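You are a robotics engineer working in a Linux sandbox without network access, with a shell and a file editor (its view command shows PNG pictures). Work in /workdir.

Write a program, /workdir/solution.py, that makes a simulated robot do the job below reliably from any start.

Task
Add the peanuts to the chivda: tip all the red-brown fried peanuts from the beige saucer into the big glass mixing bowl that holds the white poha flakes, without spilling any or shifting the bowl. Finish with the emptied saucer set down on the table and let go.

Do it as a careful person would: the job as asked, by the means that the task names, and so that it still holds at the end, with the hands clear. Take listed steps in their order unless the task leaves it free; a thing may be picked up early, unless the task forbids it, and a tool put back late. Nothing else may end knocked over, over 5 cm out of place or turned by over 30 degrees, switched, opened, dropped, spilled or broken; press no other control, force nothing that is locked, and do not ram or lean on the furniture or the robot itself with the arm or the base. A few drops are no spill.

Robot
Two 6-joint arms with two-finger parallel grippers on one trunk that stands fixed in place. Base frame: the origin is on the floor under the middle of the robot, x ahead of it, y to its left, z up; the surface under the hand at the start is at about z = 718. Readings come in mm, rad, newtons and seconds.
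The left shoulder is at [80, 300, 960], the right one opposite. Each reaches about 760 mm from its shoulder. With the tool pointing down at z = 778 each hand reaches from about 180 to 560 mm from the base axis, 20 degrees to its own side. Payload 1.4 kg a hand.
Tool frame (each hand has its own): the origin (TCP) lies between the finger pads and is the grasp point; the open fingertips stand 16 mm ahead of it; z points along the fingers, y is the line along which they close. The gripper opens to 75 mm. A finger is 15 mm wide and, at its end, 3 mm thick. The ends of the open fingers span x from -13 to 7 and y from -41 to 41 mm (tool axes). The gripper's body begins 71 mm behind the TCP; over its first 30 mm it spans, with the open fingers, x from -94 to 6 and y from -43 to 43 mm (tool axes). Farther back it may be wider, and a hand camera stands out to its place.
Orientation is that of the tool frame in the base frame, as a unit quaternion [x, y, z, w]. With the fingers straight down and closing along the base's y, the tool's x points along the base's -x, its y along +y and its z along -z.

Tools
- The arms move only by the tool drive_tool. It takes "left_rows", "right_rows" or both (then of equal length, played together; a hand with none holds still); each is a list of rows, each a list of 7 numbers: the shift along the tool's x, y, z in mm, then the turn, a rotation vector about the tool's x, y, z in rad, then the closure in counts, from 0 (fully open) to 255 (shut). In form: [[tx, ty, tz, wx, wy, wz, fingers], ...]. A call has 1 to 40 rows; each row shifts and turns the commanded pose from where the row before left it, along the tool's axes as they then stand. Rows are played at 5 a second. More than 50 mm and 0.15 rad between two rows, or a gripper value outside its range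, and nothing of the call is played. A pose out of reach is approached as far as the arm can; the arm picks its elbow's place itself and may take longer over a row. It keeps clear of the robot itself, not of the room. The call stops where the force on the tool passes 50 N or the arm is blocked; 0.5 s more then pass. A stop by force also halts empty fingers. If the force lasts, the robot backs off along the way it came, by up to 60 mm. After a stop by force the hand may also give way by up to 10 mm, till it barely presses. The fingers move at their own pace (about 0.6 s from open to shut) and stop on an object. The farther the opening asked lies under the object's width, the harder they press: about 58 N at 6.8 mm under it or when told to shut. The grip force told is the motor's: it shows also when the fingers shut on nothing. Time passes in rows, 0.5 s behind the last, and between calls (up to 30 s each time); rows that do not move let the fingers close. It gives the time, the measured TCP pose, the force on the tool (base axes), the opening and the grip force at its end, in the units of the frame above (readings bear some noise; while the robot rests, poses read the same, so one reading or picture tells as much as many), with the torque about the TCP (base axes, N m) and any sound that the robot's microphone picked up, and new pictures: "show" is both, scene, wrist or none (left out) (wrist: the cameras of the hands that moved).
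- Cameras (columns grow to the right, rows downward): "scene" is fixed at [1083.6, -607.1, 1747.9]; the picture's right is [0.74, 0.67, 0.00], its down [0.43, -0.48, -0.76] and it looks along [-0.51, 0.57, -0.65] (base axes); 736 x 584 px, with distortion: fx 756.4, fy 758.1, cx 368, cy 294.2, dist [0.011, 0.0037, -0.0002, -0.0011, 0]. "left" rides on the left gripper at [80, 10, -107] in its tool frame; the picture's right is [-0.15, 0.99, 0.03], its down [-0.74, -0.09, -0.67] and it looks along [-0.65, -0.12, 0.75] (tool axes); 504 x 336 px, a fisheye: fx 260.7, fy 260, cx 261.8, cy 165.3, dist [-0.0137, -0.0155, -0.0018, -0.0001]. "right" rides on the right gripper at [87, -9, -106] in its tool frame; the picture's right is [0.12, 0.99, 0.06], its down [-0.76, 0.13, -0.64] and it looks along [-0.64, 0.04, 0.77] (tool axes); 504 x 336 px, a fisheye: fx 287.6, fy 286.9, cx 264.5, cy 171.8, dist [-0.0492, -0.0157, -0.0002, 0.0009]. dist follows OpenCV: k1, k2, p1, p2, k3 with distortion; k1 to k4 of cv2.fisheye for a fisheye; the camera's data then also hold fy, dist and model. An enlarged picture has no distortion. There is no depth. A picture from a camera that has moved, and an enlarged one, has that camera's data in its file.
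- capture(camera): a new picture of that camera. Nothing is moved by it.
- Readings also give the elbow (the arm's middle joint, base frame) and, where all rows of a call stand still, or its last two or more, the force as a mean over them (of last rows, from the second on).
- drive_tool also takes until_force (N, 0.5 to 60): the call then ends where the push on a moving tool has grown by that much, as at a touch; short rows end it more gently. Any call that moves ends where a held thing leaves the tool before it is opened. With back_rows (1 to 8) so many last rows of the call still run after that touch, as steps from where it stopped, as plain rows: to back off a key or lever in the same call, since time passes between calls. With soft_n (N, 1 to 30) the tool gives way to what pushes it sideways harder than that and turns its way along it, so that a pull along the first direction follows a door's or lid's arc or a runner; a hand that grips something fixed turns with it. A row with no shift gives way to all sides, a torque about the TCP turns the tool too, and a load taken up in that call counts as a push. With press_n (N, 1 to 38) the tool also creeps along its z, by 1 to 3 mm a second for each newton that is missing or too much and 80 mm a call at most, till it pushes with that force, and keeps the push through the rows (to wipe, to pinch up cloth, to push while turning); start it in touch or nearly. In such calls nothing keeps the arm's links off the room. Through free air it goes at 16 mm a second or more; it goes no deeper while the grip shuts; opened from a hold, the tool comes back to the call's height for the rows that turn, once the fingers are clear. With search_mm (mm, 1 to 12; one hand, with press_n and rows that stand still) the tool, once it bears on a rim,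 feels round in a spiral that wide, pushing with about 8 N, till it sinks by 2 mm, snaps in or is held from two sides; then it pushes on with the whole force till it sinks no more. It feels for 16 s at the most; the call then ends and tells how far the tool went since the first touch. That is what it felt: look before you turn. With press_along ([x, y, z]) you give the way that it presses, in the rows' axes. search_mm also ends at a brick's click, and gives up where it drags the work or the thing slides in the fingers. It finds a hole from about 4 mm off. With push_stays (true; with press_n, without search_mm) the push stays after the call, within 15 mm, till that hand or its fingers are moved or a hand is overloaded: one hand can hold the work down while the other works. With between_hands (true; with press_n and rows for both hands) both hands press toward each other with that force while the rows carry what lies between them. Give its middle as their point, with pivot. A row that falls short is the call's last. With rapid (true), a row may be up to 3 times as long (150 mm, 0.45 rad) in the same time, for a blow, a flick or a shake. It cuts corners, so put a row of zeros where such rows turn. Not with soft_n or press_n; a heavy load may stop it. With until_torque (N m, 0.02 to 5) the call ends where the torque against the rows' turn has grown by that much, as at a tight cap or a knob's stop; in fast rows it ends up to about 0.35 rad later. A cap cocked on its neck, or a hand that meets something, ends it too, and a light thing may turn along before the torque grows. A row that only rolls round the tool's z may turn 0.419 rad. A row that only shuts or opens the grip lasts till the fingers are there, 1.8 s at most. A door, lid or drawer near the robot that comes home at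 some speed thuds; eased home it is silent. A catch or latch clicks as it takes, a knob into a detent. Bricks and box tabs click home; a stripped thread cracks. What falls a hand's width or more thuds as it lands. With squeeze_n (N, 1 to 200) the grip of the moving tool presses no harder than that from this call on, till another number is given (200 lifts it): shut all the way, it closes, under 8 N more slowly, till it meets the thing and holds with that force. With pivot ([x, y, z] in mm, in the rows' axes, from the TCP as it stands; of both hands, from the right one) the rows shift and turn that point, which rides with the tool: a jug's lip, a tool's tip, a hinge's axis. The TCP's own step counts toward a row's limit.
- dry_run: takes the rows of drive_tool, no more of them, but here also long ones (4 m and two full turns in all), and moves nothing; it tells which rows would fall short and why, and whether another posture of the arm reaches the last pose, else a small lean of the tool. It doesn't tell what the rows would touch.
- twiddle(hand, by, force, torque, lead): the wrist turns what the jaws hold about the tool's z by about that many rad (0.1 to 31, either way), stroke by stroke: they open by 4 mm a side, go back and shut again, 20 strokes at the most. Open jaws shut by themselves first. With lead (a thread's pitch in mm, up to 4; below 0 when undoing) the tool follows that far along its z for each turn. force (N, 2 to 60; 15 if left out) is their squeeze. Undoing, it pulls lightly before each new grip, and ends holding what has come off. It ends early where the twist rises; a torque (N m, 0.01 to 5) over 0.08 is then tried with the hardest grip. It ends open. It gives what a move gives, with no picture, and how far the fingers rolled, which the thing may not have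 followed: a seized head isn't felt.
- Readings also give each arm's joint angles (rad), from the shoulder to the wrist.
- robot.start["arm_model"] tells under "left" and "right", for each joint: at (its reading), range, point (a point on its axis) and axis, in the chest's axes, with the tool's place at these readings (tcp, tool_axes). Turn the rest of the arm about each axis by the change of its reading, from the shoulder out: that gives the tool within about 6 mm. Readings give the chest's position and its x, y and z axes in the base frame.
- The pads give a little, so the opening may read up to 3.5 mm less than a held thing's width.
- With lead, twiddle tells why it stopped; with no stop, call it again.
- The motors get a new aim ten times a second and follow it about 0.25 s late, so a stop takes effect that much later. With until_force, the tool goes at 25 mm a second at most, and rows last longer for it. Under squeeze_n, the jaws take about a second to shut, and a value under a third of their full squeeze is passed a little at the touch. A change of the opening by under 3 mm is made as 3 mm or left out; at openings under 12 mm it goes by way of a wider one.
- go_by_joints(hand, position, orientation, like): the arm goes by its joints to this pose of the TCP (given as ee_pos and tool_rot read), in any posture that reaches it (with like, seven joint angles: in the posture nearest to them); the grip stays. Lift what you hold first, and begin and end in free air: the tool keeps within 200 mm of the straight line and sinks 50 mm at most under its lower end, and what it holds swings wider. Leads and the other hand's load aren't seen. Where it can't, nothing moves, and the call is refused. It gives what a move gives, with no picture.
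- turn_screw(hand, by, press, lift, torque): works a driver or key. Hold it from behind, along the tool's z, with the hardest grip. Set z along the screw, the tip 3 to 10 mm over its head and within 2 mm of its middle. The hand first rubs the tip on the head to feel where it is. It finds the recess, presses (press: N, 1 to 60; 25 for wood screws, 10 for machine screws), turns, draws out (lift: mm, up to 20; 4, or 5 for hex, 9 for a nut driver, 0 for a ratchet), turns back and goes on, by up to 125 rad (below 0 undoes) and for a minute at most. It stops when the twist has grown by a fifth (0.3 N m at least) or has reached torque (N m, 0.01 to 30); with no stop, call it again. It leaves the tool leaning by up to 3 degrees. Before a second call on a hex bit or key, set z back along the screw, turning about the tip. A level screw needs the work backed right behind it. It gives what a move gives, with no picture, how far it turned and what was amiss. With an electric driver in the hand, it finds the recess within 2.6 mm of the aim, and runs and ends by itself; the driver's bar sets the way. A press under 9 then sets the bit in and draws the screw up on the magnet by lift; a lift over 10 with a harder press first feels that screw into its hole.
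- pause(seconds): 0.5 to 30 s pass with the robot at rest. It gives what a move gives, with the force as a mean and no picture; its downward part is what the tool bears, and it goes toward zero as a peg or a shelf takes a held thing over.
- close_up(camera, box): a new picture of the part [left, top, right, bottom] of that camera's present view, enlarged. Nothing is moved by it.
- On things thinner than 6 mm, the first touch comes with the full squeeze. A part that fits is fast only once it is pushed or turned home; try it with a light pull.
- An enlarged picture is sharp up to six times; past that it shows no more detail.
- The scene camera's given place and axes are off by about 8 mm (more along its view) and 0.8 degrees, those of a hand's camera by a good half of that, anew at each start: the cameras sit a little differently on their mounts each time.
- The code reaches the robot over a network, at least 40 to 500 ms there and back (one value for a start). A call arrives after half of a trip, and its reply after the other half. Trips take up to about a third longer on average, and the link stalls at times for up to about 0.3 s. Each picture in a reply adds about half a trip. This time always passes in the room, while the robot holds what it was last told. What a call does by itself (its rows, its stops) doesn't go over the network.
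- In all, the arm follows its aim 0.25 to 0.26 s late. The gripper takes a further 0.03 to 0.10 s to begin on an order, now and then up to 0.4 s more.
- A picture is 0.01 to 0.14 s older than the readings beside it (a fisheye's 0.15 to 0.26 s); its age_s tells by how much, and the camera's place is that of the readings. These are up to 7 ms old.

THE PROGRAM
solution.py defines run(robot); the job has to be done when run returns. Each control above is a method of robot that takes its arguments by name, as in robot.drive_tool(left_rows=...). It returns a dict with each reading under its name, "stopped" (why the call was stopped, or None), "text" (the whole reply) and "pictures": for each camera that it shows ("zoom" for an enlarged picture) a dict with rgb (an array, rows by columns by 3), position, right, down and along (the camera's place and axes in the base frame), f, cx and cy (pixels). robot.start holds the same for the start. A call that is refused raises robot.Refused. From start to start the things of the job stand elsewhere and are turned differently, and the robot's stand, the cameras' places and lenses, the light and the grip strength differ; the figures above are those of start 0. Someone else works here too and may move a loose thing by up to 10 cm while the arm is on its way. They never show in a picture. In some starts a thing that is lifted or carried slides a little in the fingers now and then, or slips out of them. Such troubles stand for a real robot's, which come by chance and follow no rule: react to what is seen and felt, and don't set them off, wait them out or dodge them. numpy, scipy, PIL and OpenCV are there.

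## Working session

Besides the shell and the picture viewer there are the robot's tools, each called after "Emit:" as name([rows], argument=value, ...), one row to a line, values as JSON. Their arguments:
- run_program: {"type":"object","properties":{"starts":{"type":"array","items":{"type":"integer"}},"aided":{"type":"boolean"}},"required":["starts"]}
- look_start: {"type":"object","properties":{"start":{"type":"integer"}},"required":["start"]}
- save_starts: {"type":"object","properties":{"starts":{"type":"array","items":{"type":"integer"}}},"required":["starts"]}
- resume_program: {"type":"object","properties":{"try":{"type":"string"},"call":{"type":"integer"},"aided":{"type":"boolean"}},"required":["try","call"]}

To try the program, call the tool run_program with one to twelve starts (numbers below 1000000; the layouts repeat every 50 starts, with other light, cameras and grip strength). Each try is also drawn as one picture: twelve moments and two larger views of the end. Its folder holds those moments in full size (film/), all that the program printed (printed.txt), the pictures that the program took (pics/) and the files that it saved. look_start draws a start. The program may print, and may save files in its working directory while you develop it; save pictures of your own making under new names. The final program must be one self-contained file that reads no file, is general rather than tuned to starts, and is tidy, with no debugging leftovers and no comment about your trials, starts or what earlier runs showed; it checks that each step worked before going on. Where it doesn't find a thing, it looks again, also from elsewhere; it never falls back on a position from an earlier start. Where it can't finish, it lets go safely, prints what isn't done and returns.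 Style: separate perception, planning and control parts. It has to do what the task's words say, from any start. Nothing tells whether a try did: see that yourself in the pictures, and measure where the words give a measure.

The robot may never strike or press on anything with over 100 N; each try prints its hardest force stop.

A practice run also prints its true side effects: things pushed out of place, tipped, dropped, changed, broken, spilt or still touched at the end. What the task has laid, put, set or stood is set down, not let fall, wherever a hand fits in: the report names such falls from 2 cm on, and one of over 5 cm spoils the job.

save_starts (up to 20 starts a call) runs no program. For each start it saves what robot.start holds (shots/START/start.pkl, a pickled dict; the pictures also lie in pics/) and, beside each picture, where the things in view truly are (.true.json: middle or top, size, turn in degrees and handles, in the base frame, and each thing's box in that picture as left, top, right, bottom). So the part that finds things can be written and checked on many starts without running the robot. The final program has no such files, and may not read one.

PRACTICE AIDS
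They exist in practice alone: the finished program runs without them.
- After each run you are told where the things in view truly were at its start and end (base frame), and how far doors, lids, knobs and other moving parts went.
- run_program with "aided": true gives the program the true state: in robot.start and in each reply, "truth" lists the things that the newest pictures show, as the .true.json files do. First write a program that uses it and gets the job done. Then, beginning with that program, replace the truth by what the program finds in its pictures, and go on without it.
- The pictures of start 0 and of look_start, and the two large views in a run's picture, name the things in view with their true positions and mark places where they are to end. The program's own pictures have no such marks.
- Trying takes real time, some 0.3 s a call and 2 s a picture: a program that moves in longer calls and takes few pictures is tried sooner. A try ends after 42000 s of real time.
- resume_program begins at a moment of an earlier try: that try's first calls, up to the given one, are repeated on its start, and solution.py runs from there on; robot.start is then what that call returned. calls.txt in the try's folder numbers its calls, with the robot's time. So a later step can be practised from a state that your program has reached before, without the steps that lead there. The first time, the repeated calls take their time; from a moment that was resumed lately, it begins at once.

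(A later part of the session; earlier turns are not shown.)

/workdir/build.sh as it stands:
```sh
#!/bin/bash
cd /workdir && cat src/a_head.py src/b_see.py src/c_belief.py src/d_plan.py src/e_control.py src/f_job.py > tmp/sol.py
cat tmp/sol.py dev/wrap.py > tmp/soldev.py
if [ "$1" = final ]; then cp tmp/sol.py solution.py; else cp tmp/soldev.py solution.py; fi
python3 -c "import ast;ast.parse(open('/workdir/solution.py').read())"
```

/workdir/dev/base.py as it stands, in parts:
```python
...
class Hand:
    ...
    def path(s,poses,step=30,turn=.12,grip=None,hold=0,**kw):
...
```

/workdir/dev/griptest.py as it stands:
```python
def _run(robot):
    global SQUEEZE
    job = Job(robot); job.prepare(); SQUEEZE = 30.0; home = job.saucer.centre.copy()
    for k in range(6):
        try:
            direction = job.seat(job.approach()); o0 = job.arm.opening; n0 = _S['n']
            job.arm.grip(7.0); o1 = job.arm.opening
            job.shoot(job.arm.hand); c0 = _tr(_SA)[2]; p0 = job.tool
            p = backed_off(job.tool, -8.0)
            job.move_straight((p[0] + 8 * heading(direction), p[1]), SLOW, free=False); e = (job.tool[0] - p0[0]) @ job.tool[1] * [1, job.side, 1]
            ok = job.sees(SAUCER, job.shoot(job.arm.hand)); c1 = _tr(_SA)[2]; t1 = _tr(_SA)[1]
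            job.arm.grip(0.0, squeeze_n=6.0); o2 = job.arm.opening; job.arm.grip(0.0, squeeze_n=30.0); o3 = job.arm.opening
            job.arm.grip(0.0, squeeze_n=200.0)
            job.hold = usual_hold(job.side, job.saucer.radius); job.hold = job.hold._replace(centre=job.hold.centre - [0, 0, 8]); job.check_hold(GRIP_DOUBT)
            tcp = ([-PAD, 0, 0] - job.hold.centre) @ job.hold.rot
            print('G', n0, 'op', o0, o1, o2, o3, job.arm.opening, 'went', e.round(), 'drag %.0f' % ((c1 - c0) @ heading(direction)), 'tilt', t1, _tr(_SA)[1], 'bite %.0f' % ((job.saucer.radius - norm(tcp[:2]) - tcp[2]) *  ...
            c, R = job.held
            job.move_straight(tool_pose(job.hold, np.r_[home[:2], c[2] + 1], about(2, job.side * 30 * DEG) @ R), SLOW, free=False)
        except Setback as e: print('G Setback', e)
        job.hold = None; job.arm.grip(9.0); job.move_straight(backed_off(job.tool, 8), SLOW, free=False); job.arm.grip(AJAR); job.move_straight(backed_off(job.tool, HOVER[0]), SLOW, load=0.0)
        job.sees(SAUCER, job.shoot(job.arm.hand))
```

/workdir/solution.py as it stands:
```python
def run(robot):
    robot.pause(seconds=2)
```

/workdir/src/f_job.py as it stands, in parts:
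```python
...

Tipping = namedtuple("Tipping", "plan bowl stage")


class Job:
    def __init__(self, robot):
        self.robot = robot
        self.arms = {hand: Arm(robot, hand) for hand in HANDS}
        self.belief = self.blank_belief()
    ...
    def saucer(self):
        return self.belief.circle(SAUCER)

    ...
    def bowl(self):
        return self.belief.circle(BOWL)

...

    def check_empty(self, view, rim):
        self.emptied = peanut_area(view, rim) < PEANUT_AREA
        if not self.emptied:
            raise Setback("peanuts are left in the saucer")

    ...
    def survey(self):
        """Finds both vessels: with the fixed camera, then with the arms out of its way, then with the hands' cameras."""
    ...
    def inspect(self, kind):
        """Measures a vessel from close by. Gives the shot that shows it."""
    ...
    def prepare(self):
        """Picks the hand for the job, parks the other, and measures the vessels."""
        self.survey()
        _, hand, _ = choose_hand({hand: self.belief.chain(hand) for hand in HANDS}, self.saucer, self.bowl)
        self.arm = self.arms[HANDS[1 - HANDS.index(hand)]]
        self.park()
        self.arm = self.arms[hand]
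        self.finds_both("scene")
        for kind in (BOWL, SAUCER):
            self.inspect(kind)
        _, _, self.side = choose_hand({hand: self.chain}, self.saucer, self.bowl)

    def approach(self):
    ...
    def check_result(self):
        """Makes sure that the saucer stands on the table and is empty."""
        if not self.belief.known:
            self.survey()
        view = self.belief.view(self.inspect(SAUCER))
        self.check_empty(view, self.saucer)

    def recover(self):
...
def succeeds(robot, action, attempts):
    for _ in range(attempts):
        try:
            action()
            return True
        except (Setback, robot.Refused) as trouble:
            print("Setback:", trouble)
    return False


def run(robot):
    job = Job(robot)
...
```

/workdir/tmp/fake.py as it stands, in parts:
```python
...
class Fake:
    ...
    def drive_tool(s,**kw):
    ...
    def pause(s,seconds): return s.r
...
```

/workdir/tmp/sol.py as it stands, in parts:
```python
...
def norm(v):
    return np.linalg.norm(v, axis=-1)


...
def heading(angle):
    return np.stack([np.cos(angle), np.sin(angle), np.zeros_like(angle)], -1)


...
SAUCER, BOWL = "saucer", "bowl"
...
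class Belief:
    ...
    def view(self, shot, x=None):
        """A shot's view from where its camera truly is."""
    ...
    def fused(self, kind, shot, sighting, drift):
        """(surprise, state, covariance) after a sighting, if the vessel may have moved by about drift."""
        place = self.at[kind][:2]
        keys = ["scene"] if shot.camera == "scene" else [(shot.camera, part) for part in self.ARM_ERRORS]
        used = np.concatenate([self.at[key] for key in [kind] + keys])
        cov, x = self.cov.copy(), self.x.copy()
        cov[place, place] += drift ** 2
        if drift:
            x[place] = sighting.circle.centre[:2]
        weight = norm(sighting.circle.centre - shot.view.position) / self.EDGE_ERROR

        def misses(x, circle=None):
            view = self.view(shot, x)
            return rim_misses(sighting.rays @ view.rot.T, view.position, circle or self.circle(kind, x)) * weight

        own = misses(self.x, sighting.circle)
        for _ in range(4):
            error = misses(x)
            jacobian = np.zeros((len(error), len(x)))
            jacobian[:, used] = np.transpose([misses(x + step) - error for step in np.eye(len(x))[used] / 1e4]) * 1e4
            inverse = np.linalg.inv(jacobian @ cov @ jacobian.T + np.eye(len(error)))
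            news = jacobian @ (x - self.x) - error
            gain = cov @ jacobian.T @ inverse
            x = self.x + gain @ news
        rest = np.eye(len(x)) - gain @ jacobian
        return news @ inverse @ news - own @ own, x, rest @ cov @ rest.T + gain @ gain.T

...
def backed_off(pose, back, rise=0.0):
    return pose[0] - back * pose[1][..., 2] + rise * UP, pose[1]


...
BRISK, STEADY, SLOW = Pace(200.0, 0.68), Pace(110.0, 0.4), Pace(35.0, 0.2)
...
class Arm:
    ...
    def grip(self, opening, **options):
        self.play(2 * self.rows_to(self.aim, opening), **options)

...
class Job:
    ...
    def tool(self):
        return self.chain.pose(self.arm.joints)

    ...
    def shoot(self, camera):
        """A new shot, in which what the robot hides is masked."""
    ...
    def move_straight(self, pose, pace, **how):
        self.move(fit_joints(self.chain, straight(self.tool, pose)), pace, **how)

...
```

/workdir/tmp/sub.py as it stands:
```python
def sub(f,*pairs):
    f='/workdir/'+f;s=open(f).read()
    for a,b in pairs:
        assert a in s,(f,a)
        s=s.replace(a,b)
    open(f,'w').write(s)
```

```bash
cd /workdir && python3 - <<'EOF'
import sys;sys.path.insert(0,'tmp')
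from sub import sub
sub('dev/griptest.py',("job.arm.grip(7.0)","job.arm.grip(7.6)"),("range(6)","range(4)"),
("""            p = backed_off(job.tool, -8.0)
            job.move_straight((p[0] + 8 * heading(direction), p[1]), SLOW, free=False);""",
"""            p = backed_off(job.tool, -12.0); p = (p[0] + 6 * heading(direction), p[1])
            job.move_straight(p, SLOW, free=False); job.shoot(job.arm.hand); p1 = job.tool
            job.move_straight(backed_off(job.tool, 4.0), SLOW, free=False); print('G   back', (job.tool[0] - p1[0]) @ job.tool[1] * [1, job.side, 1], end=' ');"""))
EOF
./build.sh; cat dev/griptest.py >> solution.py
```

```text
(no output)
```

Emit:
run_program(starts=[31,81,131,181], aided=true)

```text
start 31: the program ran to its end; ended at 253 s after 166 calls; force stops 0; side effects: spilled 2 ml, and the words allow no drop; something was spilt; picture: runs/063_start31/film.png
truly, at the start (base frame, mm): saucer of fried peanuts middle [312.0, -212.0, 743.0], turned -62.0 degrees; glass mixing bowl middle [665.0, 36.0, 793.0], turned -87.0 degrees; saucer of chana dal middle [519.0, 388.0, 740.0], turned -60.0 degrees; spoon middle [537.0, -347.0, 737.0], turned 16.0 degrees; teaspoon middle [553.0, -407.0, 736.0], turned -3.0 degrees; flowered plate middle [597.0, -184.0, 740.0], turned -61.0 degrees; steel snack bowl middle [517.0, 534.0, 749.0], turned -63.0 degrees; napkin middle [560.0, -545.0, 731.0], its own corners [[462.0, -450.0, 730.0], [461.0, -456.0, 731.0], [469.0, -454.0, 732.0], [472.0, -451.0, 733.0]], 26% lying open; salt cup middle [678.0, -398.0, 740.0], turned -52.0 degrees; steel snack bowl middle [648.0, 483.0, 749.0], turned -69.0 degrees; round wooden board middle [638.0, 78.0, 741.0], turned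 -89.0 degrees; chilli cup middle [722.0, -253.0, 740.0], turned -47.0 degrees; kitchen scale tare button middle [465.0, 637.0, 747.0], slid to -0.0 (shut 0.0, open 2.0); artificial fir tree middle [753.0, 232.0, 811.0], turned -89.0 degrees; openwork place mat middle [659.0, 81.0, 730.0], turned -89.0 degrees; artificial spider plant middle [746.0, -121.0, 824.0], turned -89.0 degrees
truly, at the end (base frame, mm): saucer of fried peanuts middle [316.0, -217.0, 743.0], turned 53.0 degrees; glass mixing bowl middle [665.0, 36.0, 793.0], turned -87.0 degrees; spoon middle [537.0, -347.0, 737.0], turned 16.0 degrees; teaspoon middle [553.0, -407.0, 736.0], turned -3.0 degrees; flowered plate middle [597.0, -184.0, 740.0], turned -61.0 degrees; napkin middle [560.0, -545.0, 731.0], its own corners [[462.0, -450.0, 730.0], [461.0, -456.0, 731.0], [469.0, -454.0, 732.0], [472.0, -451.0, 733.0]], 26% lying open; salt cup middle [678.0, -398.0, 740.0], turned -52.0 degrees; chilli cup middle [722.0, -253.0, 740.0], turned -47.0 degrees; artificial spider plant middle [746.0, -121.0, 824.0], turned -89.0 degrees; saucer of chana dal middle [519.0, 388.0, 740.0], turned -60.0 degrees; turmeric cup middle [777.0, -477.0, 740.0], turned -139.0 degrees; sugar cup middle [823.0, -322.0, 741.0], turned -120.0 degrees
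truly, parts that move: kitchen scale tare button slides from 0 (shut) to 2 (open) mm: -0 at the start, -0 to -0 on the way, -0 at the end
                                                                                                                                                                                                                                                                                                                                                                                                                                                                                                                                                                                                                                                                                                                                                                                                                                                                                                                                                                                                                                                                                                                                                                                                                                                                                                                                                                                                                                                                                                                                                                                                                                                                                                                                                                                                                                                                                                                                                                                                                                                                                                                                                                                                                                                                                                                                                     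                                                                                                                                                                                                                                     end 252.2

start 81: the program ran to its end; ended at 342 s after 196 calls; force stops 0; side effects: none; picture: runs/063_start81/film.png
truly, at the start (base frame, mm): saucer of fried peanuts middle [312.0, -212.0, 743.0], turned -62.0 degrees; glass mixing bowl middle [665.0, 36.0, 793.0], turned -87.0 degrees; saucer of chana dal middle [519.0, 388.0, 740.0], turned -60.0 degrees; spoon middle [537.0, -347.0, 737.0], turned 16.0 degrees; teaspoon middle [553.0, -407.0, 736.0], turned -3.0 degrees; flowered plate middle [597.0, -184.0, 740.0], turned -61.0 degrees; steel snack bowl middle [517.0, 534.0, 749.0], turned -63.0 degrees; napkin middle [560.0, -545.0, 731.0], its own corners [[462.0, -450.0, 730.0], [461.0, -456.0, 731.0], [469.0, -454.0, 732.0], [472.0, -451.0, 733.0]], 26% lying open; salt cup middle [678.0, -398.0, 740.0], turned -52.0 degrees; steel snack bowl middle [648.0, 483.0, 749.0], turned -69.0 degrees; chilli cup middle [722.0, -253.0, 740.0], turned -47.0 degrees; round wooden board middle [638.0, 78.0, 741.0], turned -89.0 degrees; kitchen scale tare button middle [465.0, 637.0, 747.0], slid to -0.0 (shut 0.0, open 2.0); artificial fir tree middle [753.0, 232.0, 811.0], turned -89.0 degrees; openwork place mat middle [659.0, 81.0, 730.0], turned -89.0 degrees; artificial spider plant middle [746.0, -121.0, 824.0], turned -89.0 degrees
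truly, at the end (base frame, mm): saucer of fried peanuts middle [313.0, -209.0, 743.0], turned -161.0 degrees; glass mixing bowl middle [665.0, 36.0, 793.0], turned -87.0 degrees; flowered plate middle [597.0, -184.0, 740.0], turned -61.0 degrees; spoon middle [537.0, -347.0, 737.0], turned 16.0 degrees; round wooden board middle [638.0, 78.0, 741.0], turned -89.0 degrees; teaspoon middle [553.0, -407.0, 736.0], turned -3.0 degrees; artificial spider plant middle [746.0, -121.0, 824.0], turned -89.0 degrees; openwork place mat middle [659.0, 81.0, 730.0], turned -89.0 degrees; chilli cup middle [722.0, -253.0, 740.0], turned -47.0 degrees; salt cup middle [678.0, -398.0, 740.0], turned -52.0 degrees
truly, parts that move: kitchen scale tare button slides from 0 (shut) to 2 (open) mm: -0 at the start, -0 to -0 on the way, -0 at the end
                                                                                                                                                                                                                                                                                                                                                                                                                                                                                                                                                                                                                                                                                                                                                                                                                                                                                                                                                                                                                                                                                                                                                                                                                                                                                                                                                                                                                                                                                                                                                                                                             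                                                                                                                                                                                                                                                                                                                                                                                                                                                                                                                                                                                                                                                                                                                                                                                                                                                                                                                                                                             end 340.9

start 131: the program ran to its end; ended at 337 s after 252 calls; force stops 0; side effects: none; picture: runs/063_start131/film.png
truly, at the start (base frame, mm): saucer of fried peanuts middle [312.0, -212.0, 743.0], turned -62.0 degrees; glass mixing bowl middle [665.0, 36.0, 793.0], turned -87.0 degrees; saucer of chana dal middle [519.0, 388.0, 740.0], turned -60.0 degrees; spoon middle [537.0, -347.0, 737.0], turned 16.0 degrees; teaspoon middle [553.0, -407.0, 736.0], turned -3.0 degrees; flowered plate middle [597.0, -184.0, 740.0], turned -61.0 degrees; steel snack bowl middle [517.0, 534.0, 749.0], turned -63.0 degrees; napkin middle [560.0, -545.0, 731.0], its own corners [[462.0, -450.0, 730.0], [461.0, -456.0, 731.0], [469.0, -454.0, 732.0], [472.0, -451.0, 733.0]], 26% lying open; salt cup middle [678.0, -398.0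, 740.0], turned -52.0 degrees; steel snack bowl middle [648.0, 483.0, 749.0], turned -69.0 degrees; round wooden board middle [638.0, 78.0, 741.0], turned -89.0 degrees; chilli cup middle [722.0, -253.0, 740.0], turned -47.0 degrees; kitchen scale tare button middle [465.0, 637.0, 747.0], slid to -0.0 (shut 0.0, open 2.0); artificial fir tree middle [753.0, 232.0, 811.0], turned -89.0 degrees; openwork place mat middle [659.0, 81.0, 730.0], turned -89.0 degrees; artificial spider plant middle [746.0, -121.0, 824.0], turned -89.0 degrees
truly, at the end (base frame, mm): saucer of fried peanuts middle [316.0, -204.0, 743.0], turned -159.0 degrees; glass mixing bowl middle [665.0, 36.0, 793.0], turned -87.0 degrees; flowered plate middle [597.0, -184.0, 740.0], turned -61.0 degrees; spoon middle [537.0, -347.0, 737.0], turned 16.0 degrees; round wooden board middle [638.0, 78.0, 741.0], turned -89.0 degrees; teaspoon middle [553.0, -407.0, 736.0], turned -3.0 degrees; openwork place mat middle [659.0, 81.0, 730.0], turned -89.0 degrees; artificial spider plant middle [746.0, -121.0, 824.0], turned -89.0 degrees; chilli cup middle [722.0, -253.0, 740.0], turned -47.0 degrees; salt cup middle [678.0, -398.0, 740.0], turned -52.0 degrees
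truly, parts that move: kitchen scale tare button slides from 0 (shut) to 2 (open) mm: -0 at the start, -0 to -0 on the way, -0 at the end
                                                                                                                                                                                                                                                                                                                                                                                                                                                                                                                                                                                                                                                                                                                                                                                                                                                                                                                                                                                                                                                                                                                                                                                                                                                                                                                                                                                                                                                                                                                                                                                                                                                                                                                                                                                                                                                                                                                                                                                                                                                                                                                                                                                                                                                                                                                                                     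                                                                                                                                                                                                                                     end 336.3

start 181: the program ran to its end; ended at 256 s after 174 calls; force stops 0; side effects: none; picture: runs/063_start181/film.png
truly, at the start (base frame, mm): saucer of fried peanuts middle [312.0, -212.0, 743.0], turned -62.0 degrees; glass mixing bowl middle [665.0, 36.0, 793.0], turned -87.0 degrees; saucer of chana dal middle [519.0, 388.0, 740.0], turned -60.0 degrees; spoon middle [537.0, -347.0, 737.0], turned 16.0 degrees; teaspoon middle [553.0, -407.0, 736.0], turned -3.0 degrees; flowered plate middle [597.0, -184.0, 740.0], turned -61.0 degrees; steel snack bowl middle [517.0, 534.0, 749.0], turned -63.0 degrees; napkin middle [560.0, -545.0, 731.0], its own corners [[462.0, -450.0, 730.0], [461.0, -456.0, 731.0], [469.0, -454.0, 732.0], [472.0, -451.0, 733.0]], 26% lying open; salt cup middle [678.0, -398.0, 740.0], turned -52.0 degrees; steel snack bowl middle [648.0, 483.0, 749.0], turned -69.0 degrees; chilli cup middle [722.0, -253.0, 740.0], turned -47.0 degrees; round wooden board middle [638.0, 78.0, 741.0], turned -89.0 degrees; kitchen scale tare button middle [465.0, 637.0, 747.0], slid to -0.0 (shut 0.0, open 2.0); artificial fir tree middle [753.0, 232.0, 811.0], turned -89.0 degrees; openwork place mat middle [659.0, 81.0, 730.0], turned -89.0 degrees; artificial spider plant middle [746.0, -121.0, 824.0], turned -89.0 degrees
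truly, at the end (base frame, mm): saucer of fried peanuts middle [321.0, -203.0, 743.0], turned -158.0 degrees; glass mixing bowl middle [665.0, 36.0, 793.0], turned -87.0 degrees; flowered plate middle [597.0, -184.0, 740.0], turned -61.0 degrees; spoon middle [537.0, -347.0, 737.0], turned 16.0 degrees; round wooden board middle [638.0, 78.0, 741.0], turned -89.0 degrees; teaspoon middle [553.0, -407.0, 736.0], turned -3.0 degrees; artificial spider plant middle [746.0, -121.0, 824.0], turned -89.0 degrees; openwork place mat middle [659.0, 81.0, 730.0], turned -89.0 degrees; chilli cup middle [722.0, -253.0, 740.0], turned -47.0 degrees; salt cup middle [678.0, -398.0, 740.0], turned -52.0 degrees
truly, parts that move: kitchen scale tare button slides from 0 (shut) to 2 (open) mm: -0 at the start, -0 to -0 on the way, -0 at the end
                                                                                                                                                                                                                                                                                                                                                                                                                                                                                                                                                                                                                                                                                                                                                                                                                                                                                                                                                                                                                                                                                                                                                                                                                                                                                                                                                                                                                                                                                                                                                                                                             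                                                                                                                                                                                                                                                                                                                                                                                                                                                                                                                                                                                                                                                                                                                                                                                                                                                                                                                                                                             end 255.7
```

```bash
cd /workdir && for f in runs/063*/printed.txt; do echo $f; grep '^G\|Error' $f | sed 's/\] \[.*/]/' | paste - - ; done
```

```text
runs/063_start131/printed.txt
G   back [ 0.8 -2.4 -2.5]	G 50 op 4.1 8.1 5.5 5.5 5.2 went [-2.  2. 11.] drag 1 tilt 0 3 bite 7 
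G   back [ 0.7 -1.7 -4. ]	G 110 op 4.4 6.7 4.8 4.4 4.4 went [-2.  5.  7.] drag 7 tilt 0 1 bite 7 
G   back [-1.9 -1.5 -2.2]	G 154 op 4.1 8.1 5.5 5.5 5.2 went [-4.  4. 12.] drag 4 tilt 0 3 bite 10 
G   back [-2.7 -1.3 -2.7]	G 236 op 4.1 7.8 5.5 5.5 5.2 went [-4.  3. 11.] drag 1 tilt 0 3 bite 8 
runs/063_start181/printed.txt
G   back [-1.  -0.5 -1.8]	G 30 op 3.8 7.7 5.3 5.0 4.9 went [-4.  7. 13.] drag 8 tilt 0 4 bite 8 
G   back [-0.  -1.1 -3.5]	G 76 op 3.8 7.8 4.7 4.4 4.2 went [-2.  6.  9.] drag 9 tilt 0 2 bite 3 
G   back [ 0.3 -1.3 -2.4]	G 118 op 4.0 8.0 5.2 5.0 4.8 went [-1.  6. 11.] drag 6 tilt 0 4 bite 6 
G   back [-1.1 -1.2 -2.9]	G 158 op 3.8 7.7 5.3 5.0 4.9 went [-4.  5. 12.] drag 7 tilt 0 4 bite 7 
runs/063_start31/printed.txt
G   back [ 0.2 -0.7 -2.6]	G 30 op 4.0 7.9 5.6 5.3 5.0 went [ 0.  4. 14.] drag 3 tilt 0 1 bite 7 
G   back [-1.3 -0.9 -2.7]	G 60 op 4.0 8.2 5.3 5.0 5.0 went [-2.  2. 12.] drag 2 tilt 0 2 bite 8 
G   back [ 0.7 -1.2 -2.9]	G 112 op 4.3 6.6 5.6 5.3 5.0 went [-0.  3. 12.] drag 4 tilt 0 1 bite 9 
G   back [-0.8 -0.6 -3.9]	G 150 op 4.0 7.9 5.3 5.3 5.0 went [-2.  3. 10.] drag 0 tilt 0 3 bite 8 
runs/063_start81/printed.txt
G   back [-0.3 -1.2 -3.6]	G 32 op 3.6 7.4 5.1 4.8 4.8 went [-2.  5. 10.] drag 5 tilt 0 3 bite 3 
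G   back [ 0.8 -2.5 -3.8]	G 94 op 3.6 7.2 4.8 4.4 4.2 went [-3.  6.  9.] drag 7 tilt 0 3 bite 2 
G   back [ 0.1 -1.5 -2.8]	G 136 op 3.8 7.4 4.9 4.6 4.4 went [ 1.  3. 11.] drag 3 tilt 0 3 bite 8 
G   back [-0.3 -0.6 -2. ]	G 180 op 4.0 8.0 5.3 4.9 4.8 went [-3.  7. 13.] drag 7 tilt 0 4 bite 8 
```

```bash
cd /workdir && cat > solution.py <<'EOF'
def run(robot):
    for o, s in ((3.5, 6), (0, 6), (0, 30)):
        r = robot.drive_tool(right_rows=[[0]*6+[255*(1-o/75)]]*2, squeeze_n=s, show='wrist')
        print(r['t'], r['right_opening'], r['right_gripper_force'])
    robot.pause(seconds=2)
EOF
```

```text
(no output)
```

Emit:
resume_program(try="058_start31", call=34)

```text
start 31: the program ran to its end; ended at 60 s after 4 calls; force stops 0; side effects: spilled 1 ml, and the words allow no drop; peanut plate is still touched; picture: runs/064_start31/film.png
truly, at the start (base frame, mm): saucer of fried peanuts middle [312.0, -212.0, 743.0], turned -62.0 degrees; glass mixing bowl middle [665.0, 36.0, 793.0], turned -87.0 degrees; saucer of chana dal middle [519.0, 388.0, 740.0], turned -60.0 degrees; spoon middle [537.0, -347.0, 737.0], turned 16.0 degrees; teaspoon middle [553.0, -407.0, 736.0], turned -3.0 degrees; flowered plate middle [597.0, -184.0, 740.0], turned -61.0 degrees; steel snack bowl middle [517.0, 534.0, 749.0], turned -63.0 degrees; napkin middle [560.0, -545.0, 731.0], its own corners [[462.0, -450.0, 730.0], [461.0, -456.0, 731.0], [469.0, -454.0, 732.0], [472.0, -451.0, 733.0]], 26% lying open; salt cup middle [678.0, -398.0, 740.0], turned -52.0 degrees; steel snack bowl middle [648.0, 483.0, 749.0], turned -69.0 degrees; round wooden board middle [638.0, 78.0, 741.0], turned -89.0 degrees; chilli cup middle [722.0, -253.0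, 740.0], turned -47.0 degrees; kitchen scale tare button middle [465.0, 637.0, 747.0], slid to -0.0 (shut 0.0, open 2.0); artificial fir tree middle [753.0, 232.0, 811.0], turned -89.0 degrees; openwork place mat middle [659.0, 81.0, 730.0], turned -89.0 degrees; artificial spider plant middle [746.0, -121.0, 824.0], turned -89.0 degrees
truly, at the end (base frame, mm): saucer of fried peanuts middle [315.0, -209.0, 744.0], turned -64.0 degrees; glass mixing bowl middle [665.0, 36.0, 793.0], turned -87.0 degrees; spoon middle [537.0, -347.0, 737.0], turned 16.0 degrees; flowered plate middle [597.0, -184.0, 740.0], turned -61.0 degrees; teaspoon middle [553.0, -407.0, 736.0], turned -3.0 degrees; napkin middle [560.0, -545.0, 731.0], its own corners [[462.0, -450.0, 730.0], [461.0, -456.0, 731.0], [469.0, -454.0, 732.0], [472.0, -451.0, 733.0]], 26% lying open; salt cup middle [678.0, -398.0, 740.0], turned -52.0 degrees; chilli cup middle [722.0, -253.0, 740.0], turned -47.0 degrees; saucer of chana dal middle [519.0, 388.0, 740.0], turned -60.0 degrees; artificial spider plant middle [746.0, -121.0, 824.0], turned -89.0 degrees
truly, parts that move: kitchen scale tare button slides from 0 (shut) to 2 (open) mm: -0 at the start, -0 to -0 on the way, -0 at the end
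54.2 5.6 6.6
55.4 5.6 6.6
56.6 5.3 31.0
```

Emit:
resume_program(try="051_start31", call=36)

```text
start 31: the program ran to its end; ended at 62 s after 4 calls; force stops 0; side effects: spilled 1 ml, and the words allow no drop; peanut plate is still touched; picture: runs/065_start31/film.png
truly, at the start (base frame, mm): saucer of fried peanuts middle [312.0, -212.0, 743.0], turned -62.0 degrees; glass mixing bowl middle [665.0, 36.0, 793.0], turned -87.0 degrees; saucer of chana dal middle [519.0, 388.0, 740.0], turned -60.0 degrees; spoon middle [537.0, -347.0, 737.0], turned 16.0 degrees; teaspoon middle [553.0, -407.0, 736.0], turned -3.0 degrees; flowered plate middle [597.0, -184.0, 740.0], turned -61.0 degrees; steel snack bowl middle [517.0, 534.0, 749.0], turned -63.0 degrees; napkin middle [560.0, -545.0, 731.0], its own corners [[462.0, -450.0, 730.0], [461.0, -456.0, 731.0], [469.0, -454.0, 732.0], [472.0, -451.0, 733.0]], 26% lying open; salt cup middle [678.0, -398.0, 740.0], turned -52.0 degrees; steel snack bowl middle [648.0, 483.0, 749.0], turned -69.0 degrees; round wooden board middle [638.0, 78.0, 741.0], turned -89.0 degrees; chilli cup middle [722.0, -253.0, 740.0], turned -47.0 degrees; kitchen scale tare button middle [465.0, 637.0, 747.0], slid to -0.0 (shut 0.0, open 2.0); artificial fir tree middle [753.0, 232.0, 811.0], turned -89.0 degrees; openwork place mat middle [659.0, 81.0, 730.0], turned -89.0 degrees; artificial spider plant middle [746.0, -121.0, 824.0], turned -89.0 degrees
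truly, at the end (base frame, mm): saucer of fried peanuts middle [315.0, -210.0, 744.0], turned -64.0 degrees; glass mixing bowl middle [665.0, 36.0, 793.0], turned -87.0 degrees; spoon middle [537.0, -347.0, 737.0], turned 16.0 degrees; flowered plate middle [597.0, -184.0, 740.0], turned -61.0 degrees; teaspoon middle [553.0, -407.0, 736.0], turned -3.0 degrees; napkin middle [560.0, -545.0, 731.0], its own corners [[462.0, -450.0, 730.0], [461.0, -456.0, 731.0], [469.0, -454.0, 732.0], [472.0, -451.0, 733.0]], 26% lying open; salt cup middle [678.0, -398.0, 740.0], turned -52.0 degrees; chilli cup middle [722.0, -253.0, 740.0], turned -47.0 degrees; saucer of chana dal middle [519.0, 388.0, 740.0], turned -60.0 degrees; artificial spider plant middle [746.0, -121.0, 824.0], turned -89.0 degrees
truly, parts that move: kitchen scale tare button slides from 0 (shut) to 2 (open) mm: -0 at the start, -0 to -0 on the way, -0 at the end
56.7 5.0 6.8
57.9 5.0 7.0
59.1 4.6 30.6
```

```bash
cd /workdir && python3 - <<'EOF'
import sys;sys.path.insert(0,'tmp')
from sub import sub
sub('src/f_job.py',
('''Tipping = namedtuple("Tipping", "plan bowl stage")

''','''Tipping = namedtuple("Tipping", "plan bowl stage")


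class Impasse(Exception):
    """Trying again would only do harm."""

'''),
('''    def check_empty(self, view, rim):''','''    def check_apart(self):
        if norm((self.saucer.centre - self.bowl.centre)[:2]) < self.saucer.radius + self.bowl.radius:
            raise Impasse("the saucer lies in or against the bowl")

    def check_empty(self, view, rim):'''),
('''        self.survey()
        _, hand, _''','''        self.survey()
        self.check_apart()
        _, hand, _'''),
('''            self.inspect(kind)
        _, _, self.side''','''            self.inspect(kind)
        self.check_apart()
        _, _, self.side'''),
('''            print("Setback:", trouble)
    return False''','''            print("Setback:", trouble)
        except Impasse as trouble:
            print("Stopping:", trouble)
            break
    return False'''),
('''        view = self.belief.view(self.inspect(SAUCER))
''','''        view = self.belief.view(self.inspect(SAUCER))
        self.check_apart()
'''))
EOF
./build.sh
```

```text
(no output)
```

Emit:
run_program(starts=[201,203,205,209,212,214,221,224,225,229,235,237], aided=true)

```text
start 201: the program ran to its end; ended at 161 s after 75 calls; force stops 0; side effects: none; picture: runs/066_start201/film.png
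truly, at the start (base frame, mm): saucer of fried peanuts middle [370.0, -30.0, 815.0], turned -177.0 degrees; glass mixing bowl middle [700.0, 130.0, 871.0], turned -63.0 degrees; spoon middle [562.0, -281.0, 810.0], turned 3.0 degrees; saucer of chana dal middle [533.0, 453.0, 812.0], turned -58.0 degrees; teaspoon middle [604.0, -369.0, 807.0], turned -24.0 degrees; flowered plate middle [658.0, -121.0, 813.0], turned -59.0 degrees; napkin middle [635.0, -520.0, 802.0], its own corners [[522.0, -419.0, 801.0], [523.0, -426.0, 802.0], [530.0, -424.0, 803.0], [534.0, -420.0, 805.0]], 26% lying open; round wooden board middle [690.0, 170.0, 814.0], turned -87.0 degrees; steel snack bowl middle [498.0, 620.0, 822.0], turned -122.0 degrees; openwork place mat middle [712.0, 174.0, 801.0], turned -87.0 degrees; salt cup middle [784.0, -353.0, 812.0], turned -142.0 degrees; chilli cup middle [783.0, -207.0, 812.0], turned -102.0 degrees; steel snack bowl middle [629.0, 636.0, 822.0], turned -124.0 degrees; artificial fir tree middle [808.0, 344.0, 886.0], turned -87.0 degrees; kitchen scale tare button middle [450.0, 741.0, 821.0], slid to -0.0 (shut 0.0, open 2.0)
truly, at the end (base frame, mm): saucer of fried peanuts middle [365.0, -20.0, 815.0], turned -176.0 degrees; glass mixing bowl middle [700.0, 130.0, 871.0], turned -63.0 degrees; saucer of chana dal middle [533.0, 453.0, 812.0], turned -58.0 degrees; spoon middle [562.0, -281.0, 810.0], turned 3.0 degrees; teaspoon middle [604.0, -369.0, 807.0], turned -24.0 degrees; napkin middle [635.0, -520.0, 802.0], its own corners [[522.0, -419.0, 801.0], [523.0, -426.0, 802.0], [530.0, -424.0, 803.0], [534.0, -420.0, 805.0]], 26% lying open
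truly, parts that move: kitchen scale tare button slides from 0 (shut) to 2 (open) mm: -0 at the start, -0 to -0 on the way, -0 at the end
                                                                                                                                                                                                                                                                                                                                                                                                                                                                                                                                                                                                                                                                                                                                                                                                                                                                                                                                                                                                                                                                                                                                                                                                                                                                                                                                                                                                                                                                                                                                                                                                                                                                                                                                                                                                                                                                                                                                                                                                                                                                                                                                                                                                                                                                                                                                                     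                                                                                                                                                                                                                                     end 160.6

start 203: the program ran to its end; ended at 142 s after 73 calls; force stops 0; side effects: none; picture: runs/066_start203/film.png
truly, at the start (base frame, mm): saucer of fried peanuts middle [419.0, -180.0, 741.0], turned -52.0 degrees; glass mixing bowl middle [709.0, 58.0, 791.0], turned -4.0 degrees; saucer of chana dal middle [552.0, 365.0, 738.0], turned -127.0 degrees; spoon middle [577.0, -325.0, 735.0], turned -14.0 degrees; teaspoon middle [573.0, -386.0, 734.0], turned -19.0 degrees; steel snack bowl middle [543.0, 511.0, 747.0], turned -124.0 degrees; flowered plate middle [665.0, -170.0, 739.0], turned -60.0 degrees; salt cup middle [712.0, -322.0, 738.0], turned -86.0 degrees; napkin middle [633.0, -531.0, 729.0], its own corners [[534.0, -437.0, 728.0], [534.0, -443.0, 729.0], [541.0, -441.0, 730.0], [544.0, -438.0, 731.0]], 26% lying open; kitchen scale tare button middle [519.0, 641.0, 745.0], slid to -0.0 (shut 0.0, open 2.0); steel snack bowl middle [693.0, 515.0, 747.0], turned -113.0 degrees; round wooden board middle [702.0, 93.0, 739.0], turned -88.0 degrees; openwork place mat middle [723.0, 96.0, 728.0], turned -88.0 degrees; turmeric cup middle [761.0, -477.0, 738.0], turned -101.0 degrees; chilli cup middle [811.0, -318.0, 738.0], turned -106.0 degrees; artificial fir tree middle [815.0, 248.0, 807.0], turned -88.0 degrees
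truly, at the end (base frame, mm): saucer of fried peanuts middle [421.0, -179.0, 741.0], turned -48.0 degrees; glass mixing bowl middle [709.0, 58.0, 791.0], turned -4.0 degrees; saucer of chana dal middle [552.0, 365.0, 738.0], turned -127.0 degrees
truly, parts that move: kitchen scale tare button slides from 0 (shut) to 2 (open) mm: -0 at the start, -0 to -0 on the way, -0 at the end
                                                                                                                                                                                                                                                                                                                                                                                                                                                                                                                                                                                                                                                                                                                                                                                                                                                                                                                                                                                                                                                                                                                                                                                                                                                                                                                                                                                                                                                                                                                                                                                                                                                                                                                                                                                                                                                                                                                                                                                                                                                                                        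                                                                                                                                                                                                                                                                                                                                                                                                                                                                                                  end 142.0

start 205: the program ran to its end; ended at 159 s after 80 calls; force stops 0; side effects: none; picture: runs/066_start205/film.png
truly, at the start (base frame, mm): saucer of fried peanuts middle [378.0, -117.0, 712.0], turned -140.0 degrees; glass mixing bowl middle [720.0, 155.0, 760.0], turned -89.0 degrees; steel snack bowl middle [499.0, 523.0, 718.0], turned -100.0 degrees; teaspoon middle [613.0, -339.0, 705.0], turned 2.0 degrees; saucer of chana dal middle [609.0, 439.0, 709.0], turned -56.0 degrees; spoon middle [638.0, -241.0, 707.0], turned -29.0 degrees; napkin middle [688.0, -454.0, 700.0], its own corners [[584.0, -372.0, 699.0], [585.0, -378.0, 700.0], [591.0, -375.0, 701.0], [594.0, -372.0, 702.0]], 26% lying open; round wooden board middle [701.0, 154.0, 710.0], turned -83.0 degrees; steel snack bowl middle [618.0, 573.0, 718.0], turned -79.0 degrees; flowered plate middle [688.0, -103.0, 709.0], turned -55.0 degrees; openwork place mat middle [721.0, 159.0, 699.0], turned -83.0 degrees; kitchen scale tare button middle [496.0, 652.0, 716.0], slid to -0.0 (shut 0.0, open 2.0); artificial fir tree middle [796.0, 313.0, 775.0], turned -83.0 degrees; salt cup middle [787.0, -314.0, 709.0], turned -123.0 degrees
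truly, at the end (base frame, mm): saucer of fried peanuts middle [380.0, -111.0, 712.0], turned -140.0 degrees; glass mixing bowl middle [720.0, 155.0, 760.0], turned -89.0 degrees
truly, parts that move: kitchen scale tare button slides from 0 (shut) to 2 (open) mm: -0 at the start, -0 to -0 on the way, -0 at the end
                                                                                                                                                                                                                                                                                                                                                                                                                                                                                                                                                                                                                                                                                                                                                                                                                                                                                                                                                                                                                                                                                                                                                                                                                                                                                                                                                                                                                                                                                                                                                                                                                                                                                                                                                                                                                                                                                                                                                                                                                                                                                                                                                              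                                                                                                                                                                                                                                                                                                                                                                                                                            end 158.8

start 209: the program ran to its end; ended at 161 s after 75 calls; force stops 0; side effects: none; picture: runs/066_start209/film.png
truly, at the start (base frame, mm): saucer of fried peanuts middle [384.0, -10.0, 810.0], turned 167.0 degrees; glass mixing bowl middle [808.0, 204.0, 865.0], turned 45.0 degrees; teaspoon middle [600.0, -273.0, 803.0], turned -26.0 degrees; spoon middle [610.0, -178.0, 805.0], turned -49.0 degrees; napkin middle [626.0, -443.0, 798.0], its own corners [[533.0, -329.0, 796.0], [532.0, -335.0, 798.0], [540.0, -334.0, 799.0], [544.0, -331.0, 800.0]], 26% lying open; salt cup middle [746.0, -290.0, 807.0], turned -110.0 degrees; saucer of chana dal middle [705.0, 527.0, 807.0], turned -105.0 degrees; flowered plate middle [711.0, -62.0, 808.0], turned -68.0 degrees; round wooden board middle [788.0, 212.0, 809.0], turned -96.0 degrees; openwork place mat middle [810.0, 212.0, 797.0], turned -96.0 degrees; turmeric cup middle [833.0, -351.0, 807.0], turned -106.0 degrees
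truly, at the end (base frame, mm): saucer of fried peanuts middle [387.0, -8.0, 810.0], turned 172.0 degrees; glass mixing bowl middle [808.0, 204.0, 865.0], turned 45.0 degrees; teaspoon middle [600.0, -273.0, 803.0], turned -26.0 degrees; spoon middle [610.0, -178.0, 805.0], turned -49.0 degrees; napkin middle [626.0, -443.0, 798.0], its own corners [[533.0, -329.0, 796.0], [532.0, -335.0, 798.0], [540.0, -334.0, 799.0], [544.0, -331.0, 800.0]], 26% lying open
                                                                                                                                                                                                                                                                                                                                                                                                                                                                                                                                                                                                                                                                                                                                                                                                                                                                                                                                                                                                                                                                                                                                                                                                                                                                                                                                                                                                                                                                                                                                                                                                                                                                                                                                                                                                                                                                                                                                                                                                            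                                                                                                                                                                                                                                                                                                                                                                                                                                                                                                                                                                              end 160.8

start 212: the program ran to its end; ended at 170 s after 76 calls; force stops 0; side effects: none; picture: runs/066_start212/film.png
truly, at the start (base frame, mm): saucer of fried peanuts middle [339.0, -152.0, 752.0], turned 51.0 degrees; glass mixing bowl middle [677.0, 6.0, 803.0], turned 119.0 degrees; spoon middle [525.0, -358.0, 747.0], turned -18.0 degrees; steel snack bowl middle [527.0, 455.0, 758.0], turned -152.0 degrees; flowered plate middle [595.0, -216.0, 750.0], turned -68.0 degrees; teaspoon middle [543.0, -442.0, 745.0], turned 3.0 degrees; saucer of chana dal middle [655.0, 338.0, 749.0], turned -132.0 degrees; napkin middle [517.0, -571.0, 740.0], its own corners [[430.0, -465.0, 739.0], [429.0, -471.0, 740.0], [436.0, -470.0, 741.0], [440.0, -467.0, 742.0]], 26% lying open; kitchen scale tare button middle [571.0, 589.0, 757.0], slid to -0.0 (shut 0.0, open 2.0); salt cup middle [700.0, -439.0, 749.0], turned -108.0 degrees; artificial spider plant middle [751.0, -171.0, 833.0], turned -96.0 degrees; steel snack bowl middle [713.0, 467.0, 758.0], turned -92.0 degrees; turmeric cup middle [691.0, -530.0, 749.0], turned -116.0 degrees; round wooden board middle [667.0, 40.0, 750.0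], turned -96.0 degrees; chilli cup middle [781.0, -295.0, 749.0], turned -115.0 degrees; openwork place mat middle [688.0, 40.0, 739.0], turned -96.0 degrees
truly, at the end (base frame, mm): saucer of fried peanuts middle [337.0, -143.0, 752.0], turned 51.0 degrees; glass mixing bowl middle [677.0, 6.0, 803.0], turned 119.0 degrees; napkin middle [517.0, -571.0, 740.0], its own corners [[430.0, -465.0, 739.0], [429.0, -471.0, 740.0], [436.0, -470.0, 741.0], [440.0, -467.0, 742.0]], 26% lying open
truly, parts that move: kitchen scale tare button slides from 0 (shut) to 2 (open) mm: -0 at the start, -0 to -0 on the way, -0 at the end
                                                                                                                                                                                                                                                                                                                                                                                                                                                                                                                                                                                                                                                                                                                                                                                                                                                                                                                                                                                                                                                                                                                                                                                                                                                                                                                                                                                                                                                                                                                                                                                                                                                                                                                                                                                                                           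                                                                                                                                                                                                                                                                                                                                                                                                                                                                                                                                                                                                                                                                                                                                                               end 169.8

start 214: the program ran to its end; ended at 162 s after 83 calls; force stops 0; side effects: none; picture: runs/066_start214/film.png
truly, at the start (base frame, mm): saucer of fried peanuts middle [302.0, -230.0, 803.0], turned -165.0 degrees; glass mixing bowl middle [714.0, 61.0, 858.0], turned -73.0 degrees; spoon middle [529.0, -337.0, 797.0], turned 0.0 degrees; saucer of chana dal middle [556.0, 406.0, 800.0], turned -35.0 degrees; teaspoon middle [586.0, -423.0, 795.0], turned -14.0 degrees; flowered plate middle [624.0, -183.0, 801.0], turned -65.0 degrees; steel snack bowl middle [540.0, 554.0, 810.0], turned -92.0 degrees; napkin middle [557.0, -571.0, 790.0], its own corners [[458.0, -460.0, 789.0], [457.0, -467.0, 790.0], [465.0, -465.0, 791.0], [469.0, -463.0, 793.0]], 26% lying open; salt cup middle [714.0, -363.0, 800.0], turned -86.0 degrees; round wooden board middle [688.0, 97.0, 801.0], turned -93.0 degrees; openwork place mat middle [710.0, 98.0, 789.0], turned -93.0 degrees; turmeric cup middle [737.0, -474.0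, 800.0], turned -130.0 degrees; chilli cup middle [795.0, -272.0, 800.0], turned -99.0 degrees; artificial spider plant middle [790.0, -127.0, 894.0], turned -93.0 degrees; kitchen scale tare button middle [557.0, 686.0, 808.0], slid to -0.0 (shut 0.0, open 2.0); artificial fir tree middle [823.0, 254.0, 875.0], turned -93.0 degrees
truly, at the end (base frame, mm): saucer of fried peanuts middle [307.0, -228.0, 803.0], turned -169.0 degrees; glass mixing bowl middle [714.0, 61.0, 858.0], turned -73.0 degrees
truly, parts that move: kitchen scale tare button slides from 0 (shut) to 2 (open) mm: -0 at the start, -0 to -0 on the way, -0 at the end
                                                                                                                                                                                                                                                                                                                                                                                                                                                                                                                                                                                                                                                                                                                                                                                                                                                                                                                                                                                                                                                                                                                                                                                                                                                                                                                                                                                                                                                                                                                                                                                                                                                                                                                                                                                                               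                                                                                                                                                                                                                                                                                                                                                                                                                                                                                                                                                                                                                                                                                                                                                                           end 162.1

start 221: the program ran to its end; ended at 158 s after 60 calls; force stops 0; side effects: none; picture: runs/066_start221/film.png
truly, at the start (base frame, mm): saucer of fried peanuts middle [383.0, -148.0, 714.0], turned 167.0 degrees; glass mixing bowl middle [716.0, 77.0, 763.0], turned 14.0 degrees; saucer of chana dal middle [593.0, 337.0, 712.0], turned -65.0 degrees; steel snack bowl middle [529.0, 494.0, 721.0], turned -121.0 degrees; teaspoon middle [594.0, -402.0, 707.0], turned 2.0 degrees; spoon middle [626.0, -302.0, 710.0], turned -19.0 degrees; flowered plate middle [674.0, -179.0, 712.0], turned -61.0 degrees; steel snack bowl middle [682.0, 459.0, 721.0], turned -125.0 degrees; napkin middle [642.0, -527.0, 703.0], its own corners [[546.0, -436.0, 702.0], [546.0, -442.0, 703.0], [553.0, -440.0, 704.0], [556.0, -438.0, 705.0]], 26% lying open; kitchen scale tare button middle [520.0, 618.0, 719.0], slid to -0.0 (shut 0.0, open 2.0); round wooden board middle [711.0, 73.0, 713.0], turned -89.0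 degrees; openwork place mat middle [731.0, 76.0, 702.0], turned -89.0 degrees; salt cup middle [804.0, -360.0, 712.0], turned -97.0 degrees
truly, at the end (base frame, mm): saucer of fried peanuts middle [379.0, -149.0, 714.0], turned 165.0 degrees; glass mixing bowl middle [716.0, 77.0, 763.0], turned 14.0 degrees
truly, parts that move: kitchen scale tare button slides from 0 (shut) to 2 (open) mm: -0 at the start, -0 to -0 on the way, -0 at the end
                                                                                                                                                                                                                                                                                                                                                                                                                                                                                                                                                                                                                                                                                                                                                                                                                                                                                                                                                                                                                                                                                                                                                                                                                                                                                                                                                                                                                                                                                                                                                                                                                                                                                                                                                                                                                                                                                                                                                                                                                    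                                                                                                                                                                                                                                                                                                                                                                                                                                                                                                                                                                      end 157.3

start 224: the program ran to its end; ended at 146 s after 77 calls; force stops 0; side effects: none; picture: runs/066_start224/film.png
truly, at the start (base frame, mm): saucer of fried peanuts middle [407.0, -9.0, 829.0], turned 50.0 degrees; glass mixing bowl middle [704.0, 92.0, 885.0], turned 5.0 degrees; saucer of chana dal middle [539.0, 401.0, 826.0], turned -137.0 degrees; teaspoon middle [564.0, -436.0, 821.0], turned 1.0 degrees; spoon middle [609.0, -351.0, 822.0], turned -34.0 degrees; flowered plate middle [648.0, -190.0, 826.0], turned -62.0 degrees; steel snack bowl middle [510.0, 576.0, 836.0], turned -106.0 degrees; napkin middle [600.0, -591.0, 816.0], its own corners [[493.0, -482.0, 814.0], [493.0, -489.0, 816.0], [501.0, -487.0, 817.0], [505.0, -484.0, 818.0]], 26% lying open; round wooden board middle [700.0, 100.0, 827.0], turned -90.0 degrees; steel snack bowl middle [691.0, 542.0, 836.0], turned -63.0 degrees; openwork place mat middle [723.0, 102.0, 815.0], turned -90.0 degrees; salt cup middle [777.0, -404.0, 826.0], turned -56.0 degrees; chilli cup middle [797.0, -256.0, 826.0], turned -83.0 degrees; turmeric cup middle [744.0, -511.0, 826.0], turned -141.0 degrees; artificial fir tree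 middle [830.0, 268.0, 901.0], turned -90.0 degrees; artificial spider plant middle [815.0, -124.0, 915.0], turned -90.0 degrees
truly, at the end (base frame, mm): saucer of fried peanuts middle [409.0, -4.0, 829.0], turned 55.0 degrees; glass mixing bowl middle [704.0, 92.0, 885.0], turned 5.0 degrees; saucer of chana dal middle [539.0, 401.0, 826.0], turned -137.0 degrees; teaspoon middle [564.0, -436.0, 821.0], turned 1.0 degrees; spoon middle [609.0, -351.0, 822.0], turned -34.0 degrees; steel snack bowl middle [510.0, 576.0, 836.0], turned -106.0 degrees; flowered plate middle [648.0, -190.0, 826.0], turned -62.0 degrees
                                                                                                                                                                                                                                                                                                                                                                                                                                                                                                                                                                                                                                                                                                                                                                                                                                                                                                                                                                                                                                                                                                                                                                                                                                                                                                                                                                                                                                                                                                                                                                                                                                                                                                                                                                                                                                     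                                                                                                                                                                                                                                                                                                                                                                                                                                                                                                                                                                                                                                                                                                                                                     end 146.3

start 225: the program ran to its end; ended at 153 s after 77 calls; force stops 0; side effects: none; picture: runs/066_start225/film.png
truly, at the start (base frame, mm): saucer of fried peanuts middle [338.0, 55.0, 766.0], turned 27.0 degrees; glass mixing bowl middle [663.0, 97.0, 818.0], turned -153.0 degrees; saucer of chana dal middle [534.0, 378.0, 763.0], turned -136.0 degrees; spoon middle [538.0, -327.0, 760.0], turned 3.0 degrees; teaspoon middle [577.0, -402.0, 759.0], turned -1.0 degrees; flowered plate middle [625.0, -155.0, 764.0], turned -63.0 degrees; steel snack bowl middle [534.0, 548.0, 772.0], turned -126.0 degrees; napkin middle [578.0, -522.0, 754.0], its own corners [[481.0, -422.0, 753.0], [480.0, -428.0, 754.0], [488.0, -426.0, 755.0], [491.0, -424.0, 756.0]], 26% lying open; round wooden board middle [674.0, 110.0, 764.0], turned -91.0 degrees; salt cup middle [740.0, -330.0, 763.0], turned -67.0 degrees; chilli cup middle [745.0, -237.0, 763.0], turned -98.0 degrees; openwork place mat middle [695.0, 113.0, 753.0],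 turned -91.0 degrees; turmeric cup middle [723.0, -468.0, 763.0], turned -41.0 degrees; steel snack bowl middle [665.0, 564.0, 772.0], turned -89.0 degrees; kitchen scale tare button middle [526.0, 658.0, 771.0], slid to -0.0 (shut 0.0, open 2.0); artificial fir tree middle [794.0, 264.0, 831.0], turned -91.0 degrees
truly, at the end (base frame, mm): saucer of fried peanuts middle [340.0, 55.0, 766.0], turned 22.0 degrees; glass mixing bowl middle [663.0, 97.0, 818.0], turned -153.0 degrees; saucer of chana dal middle [534.0, 378.0, 763.0], turned -136.0 degrees; steel snack bowl middle [534.0, 548.0, 772.0], turned -126.0 degrees
truly, parts that move: kitchen scale tare button slides from 0 (shut) to 2 (open) mm: -0 at the start, -0 to -0 on the way, -0 at the end
                                                                                                                                                                                                                                                                                                                                                                                                                                                                                                                                                                                                                                                                                                                                                                                                                                                                                                                                                                                                                                                                                                                                                                                                                                                                                                                                                                                                                                                                                                                                                                                                                                                                                   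                                                                                                                                                                                                                                                                                                                                                                                                                                                                                                                                                                                                                                                                                                                                                                                                                                                                                                       end 153.1

start 229: the program ran to its end; ended at 180 s after 101 calls; force stops 0; side effects: none; picture: runs/066_start229/film.png
truly, at the start (base frame, mm): saucer of fried peanuts middle [334.0, -132.0, 771.0], turned -130.0 degrees; glass mixing bowl middle [735.0, 18.0, 822.0], turned -168.0 degrees; spoon middle [527.0, -342.0, 765.0], turned 11.0 degrees; teaspoon middle [599.0, -405.0, 765.0], turned -13.0 degrees; saucer of chana dal middle [644.0, 347.0, 768.0], turned -101.0 degrees; flowered plate middle [650.0, -192.0, 769.0], turned -69.0 degrees; napkin middle [567.0, -540.0, 759.0], its own corners [[483.0, -434.0, 758.0], [482.0, -440.0, 759.0], [490.0, -439.0, 760.0], [493.0, -437.0, 761.0]], 26% lying open; steel snack bowl middle [612.0, 505.0, 778.0], turned -88.0 degrees; salt cup middle [738.0, -411.0, 768.0], turned -114.0 degrees; chilli cup middle [760.0, -312.0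, 768.0], turned -60.0 degrees; turmeric cup middle [712.0, -488.0, 768.0], turned -67.0 degrees; kitchen scale tare button middle [639.0, 600.0, 775.0], slid to -0.0 (shut 0.0, open 2.0); round wooden board middle [724.0, 58.0, 770.0], turned -97.0 degrees; steel snack bowl middle [761.0, 485.0, 778.0], turned -97.0 degrees; artificial spider plant middle [804.0, -150.0, 847.0], turned -97.0 degrees; openwork place mat middle [745.0, 58.0, 758.0], turned -97.0 degrees
truly, at the end (base frame, mm): saucer of fried peanuts middle [322.0, -125.0, 771.0], turned -146.0 degrees; glass mixing bowl middle [735.0, 18.0, 822.0], turned -168.0 degrees; napkin middle [567.0, -540.0, 759.0], its own corners [[483.0, -434.0, 758.0], [482.0, -440.0, 759.0], [490.0, -439.0, 760.0], [493.0, -437.0, 761.0]], 26% lying open; steel snack bowl middle [612.0, 505.0, 778.0], turned -88.0 degrees
truly, parts that move: kitchen scale tare button slides from 0 (shut) to 2 (open) mm: -0 at the start, -0 to -0 on the way, -0 at the end
                                                                                                                                                                                                                                                                                                                                                                                                                                                                                                                                                                                                                                                                                                                                                                                                                                                                                                                                                                                                                                                                                                                                                                                                                                                                                                                                                                                                                       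                                                                                                                                                                                                                                                                                                                                                                                                                                                                                                                                                                                                                                                                                                                                                                                                                                                                                                                                                                                                                                                                                                                                                                   end 179.7

start 235: the program ran to its end; ended at 142 s after 57 calls; force stops 0; side effects: spilled 5 ml or g; spilled 5 ml, and the words allow no drop; something was spilt; picture: runs/066_start235/film.png
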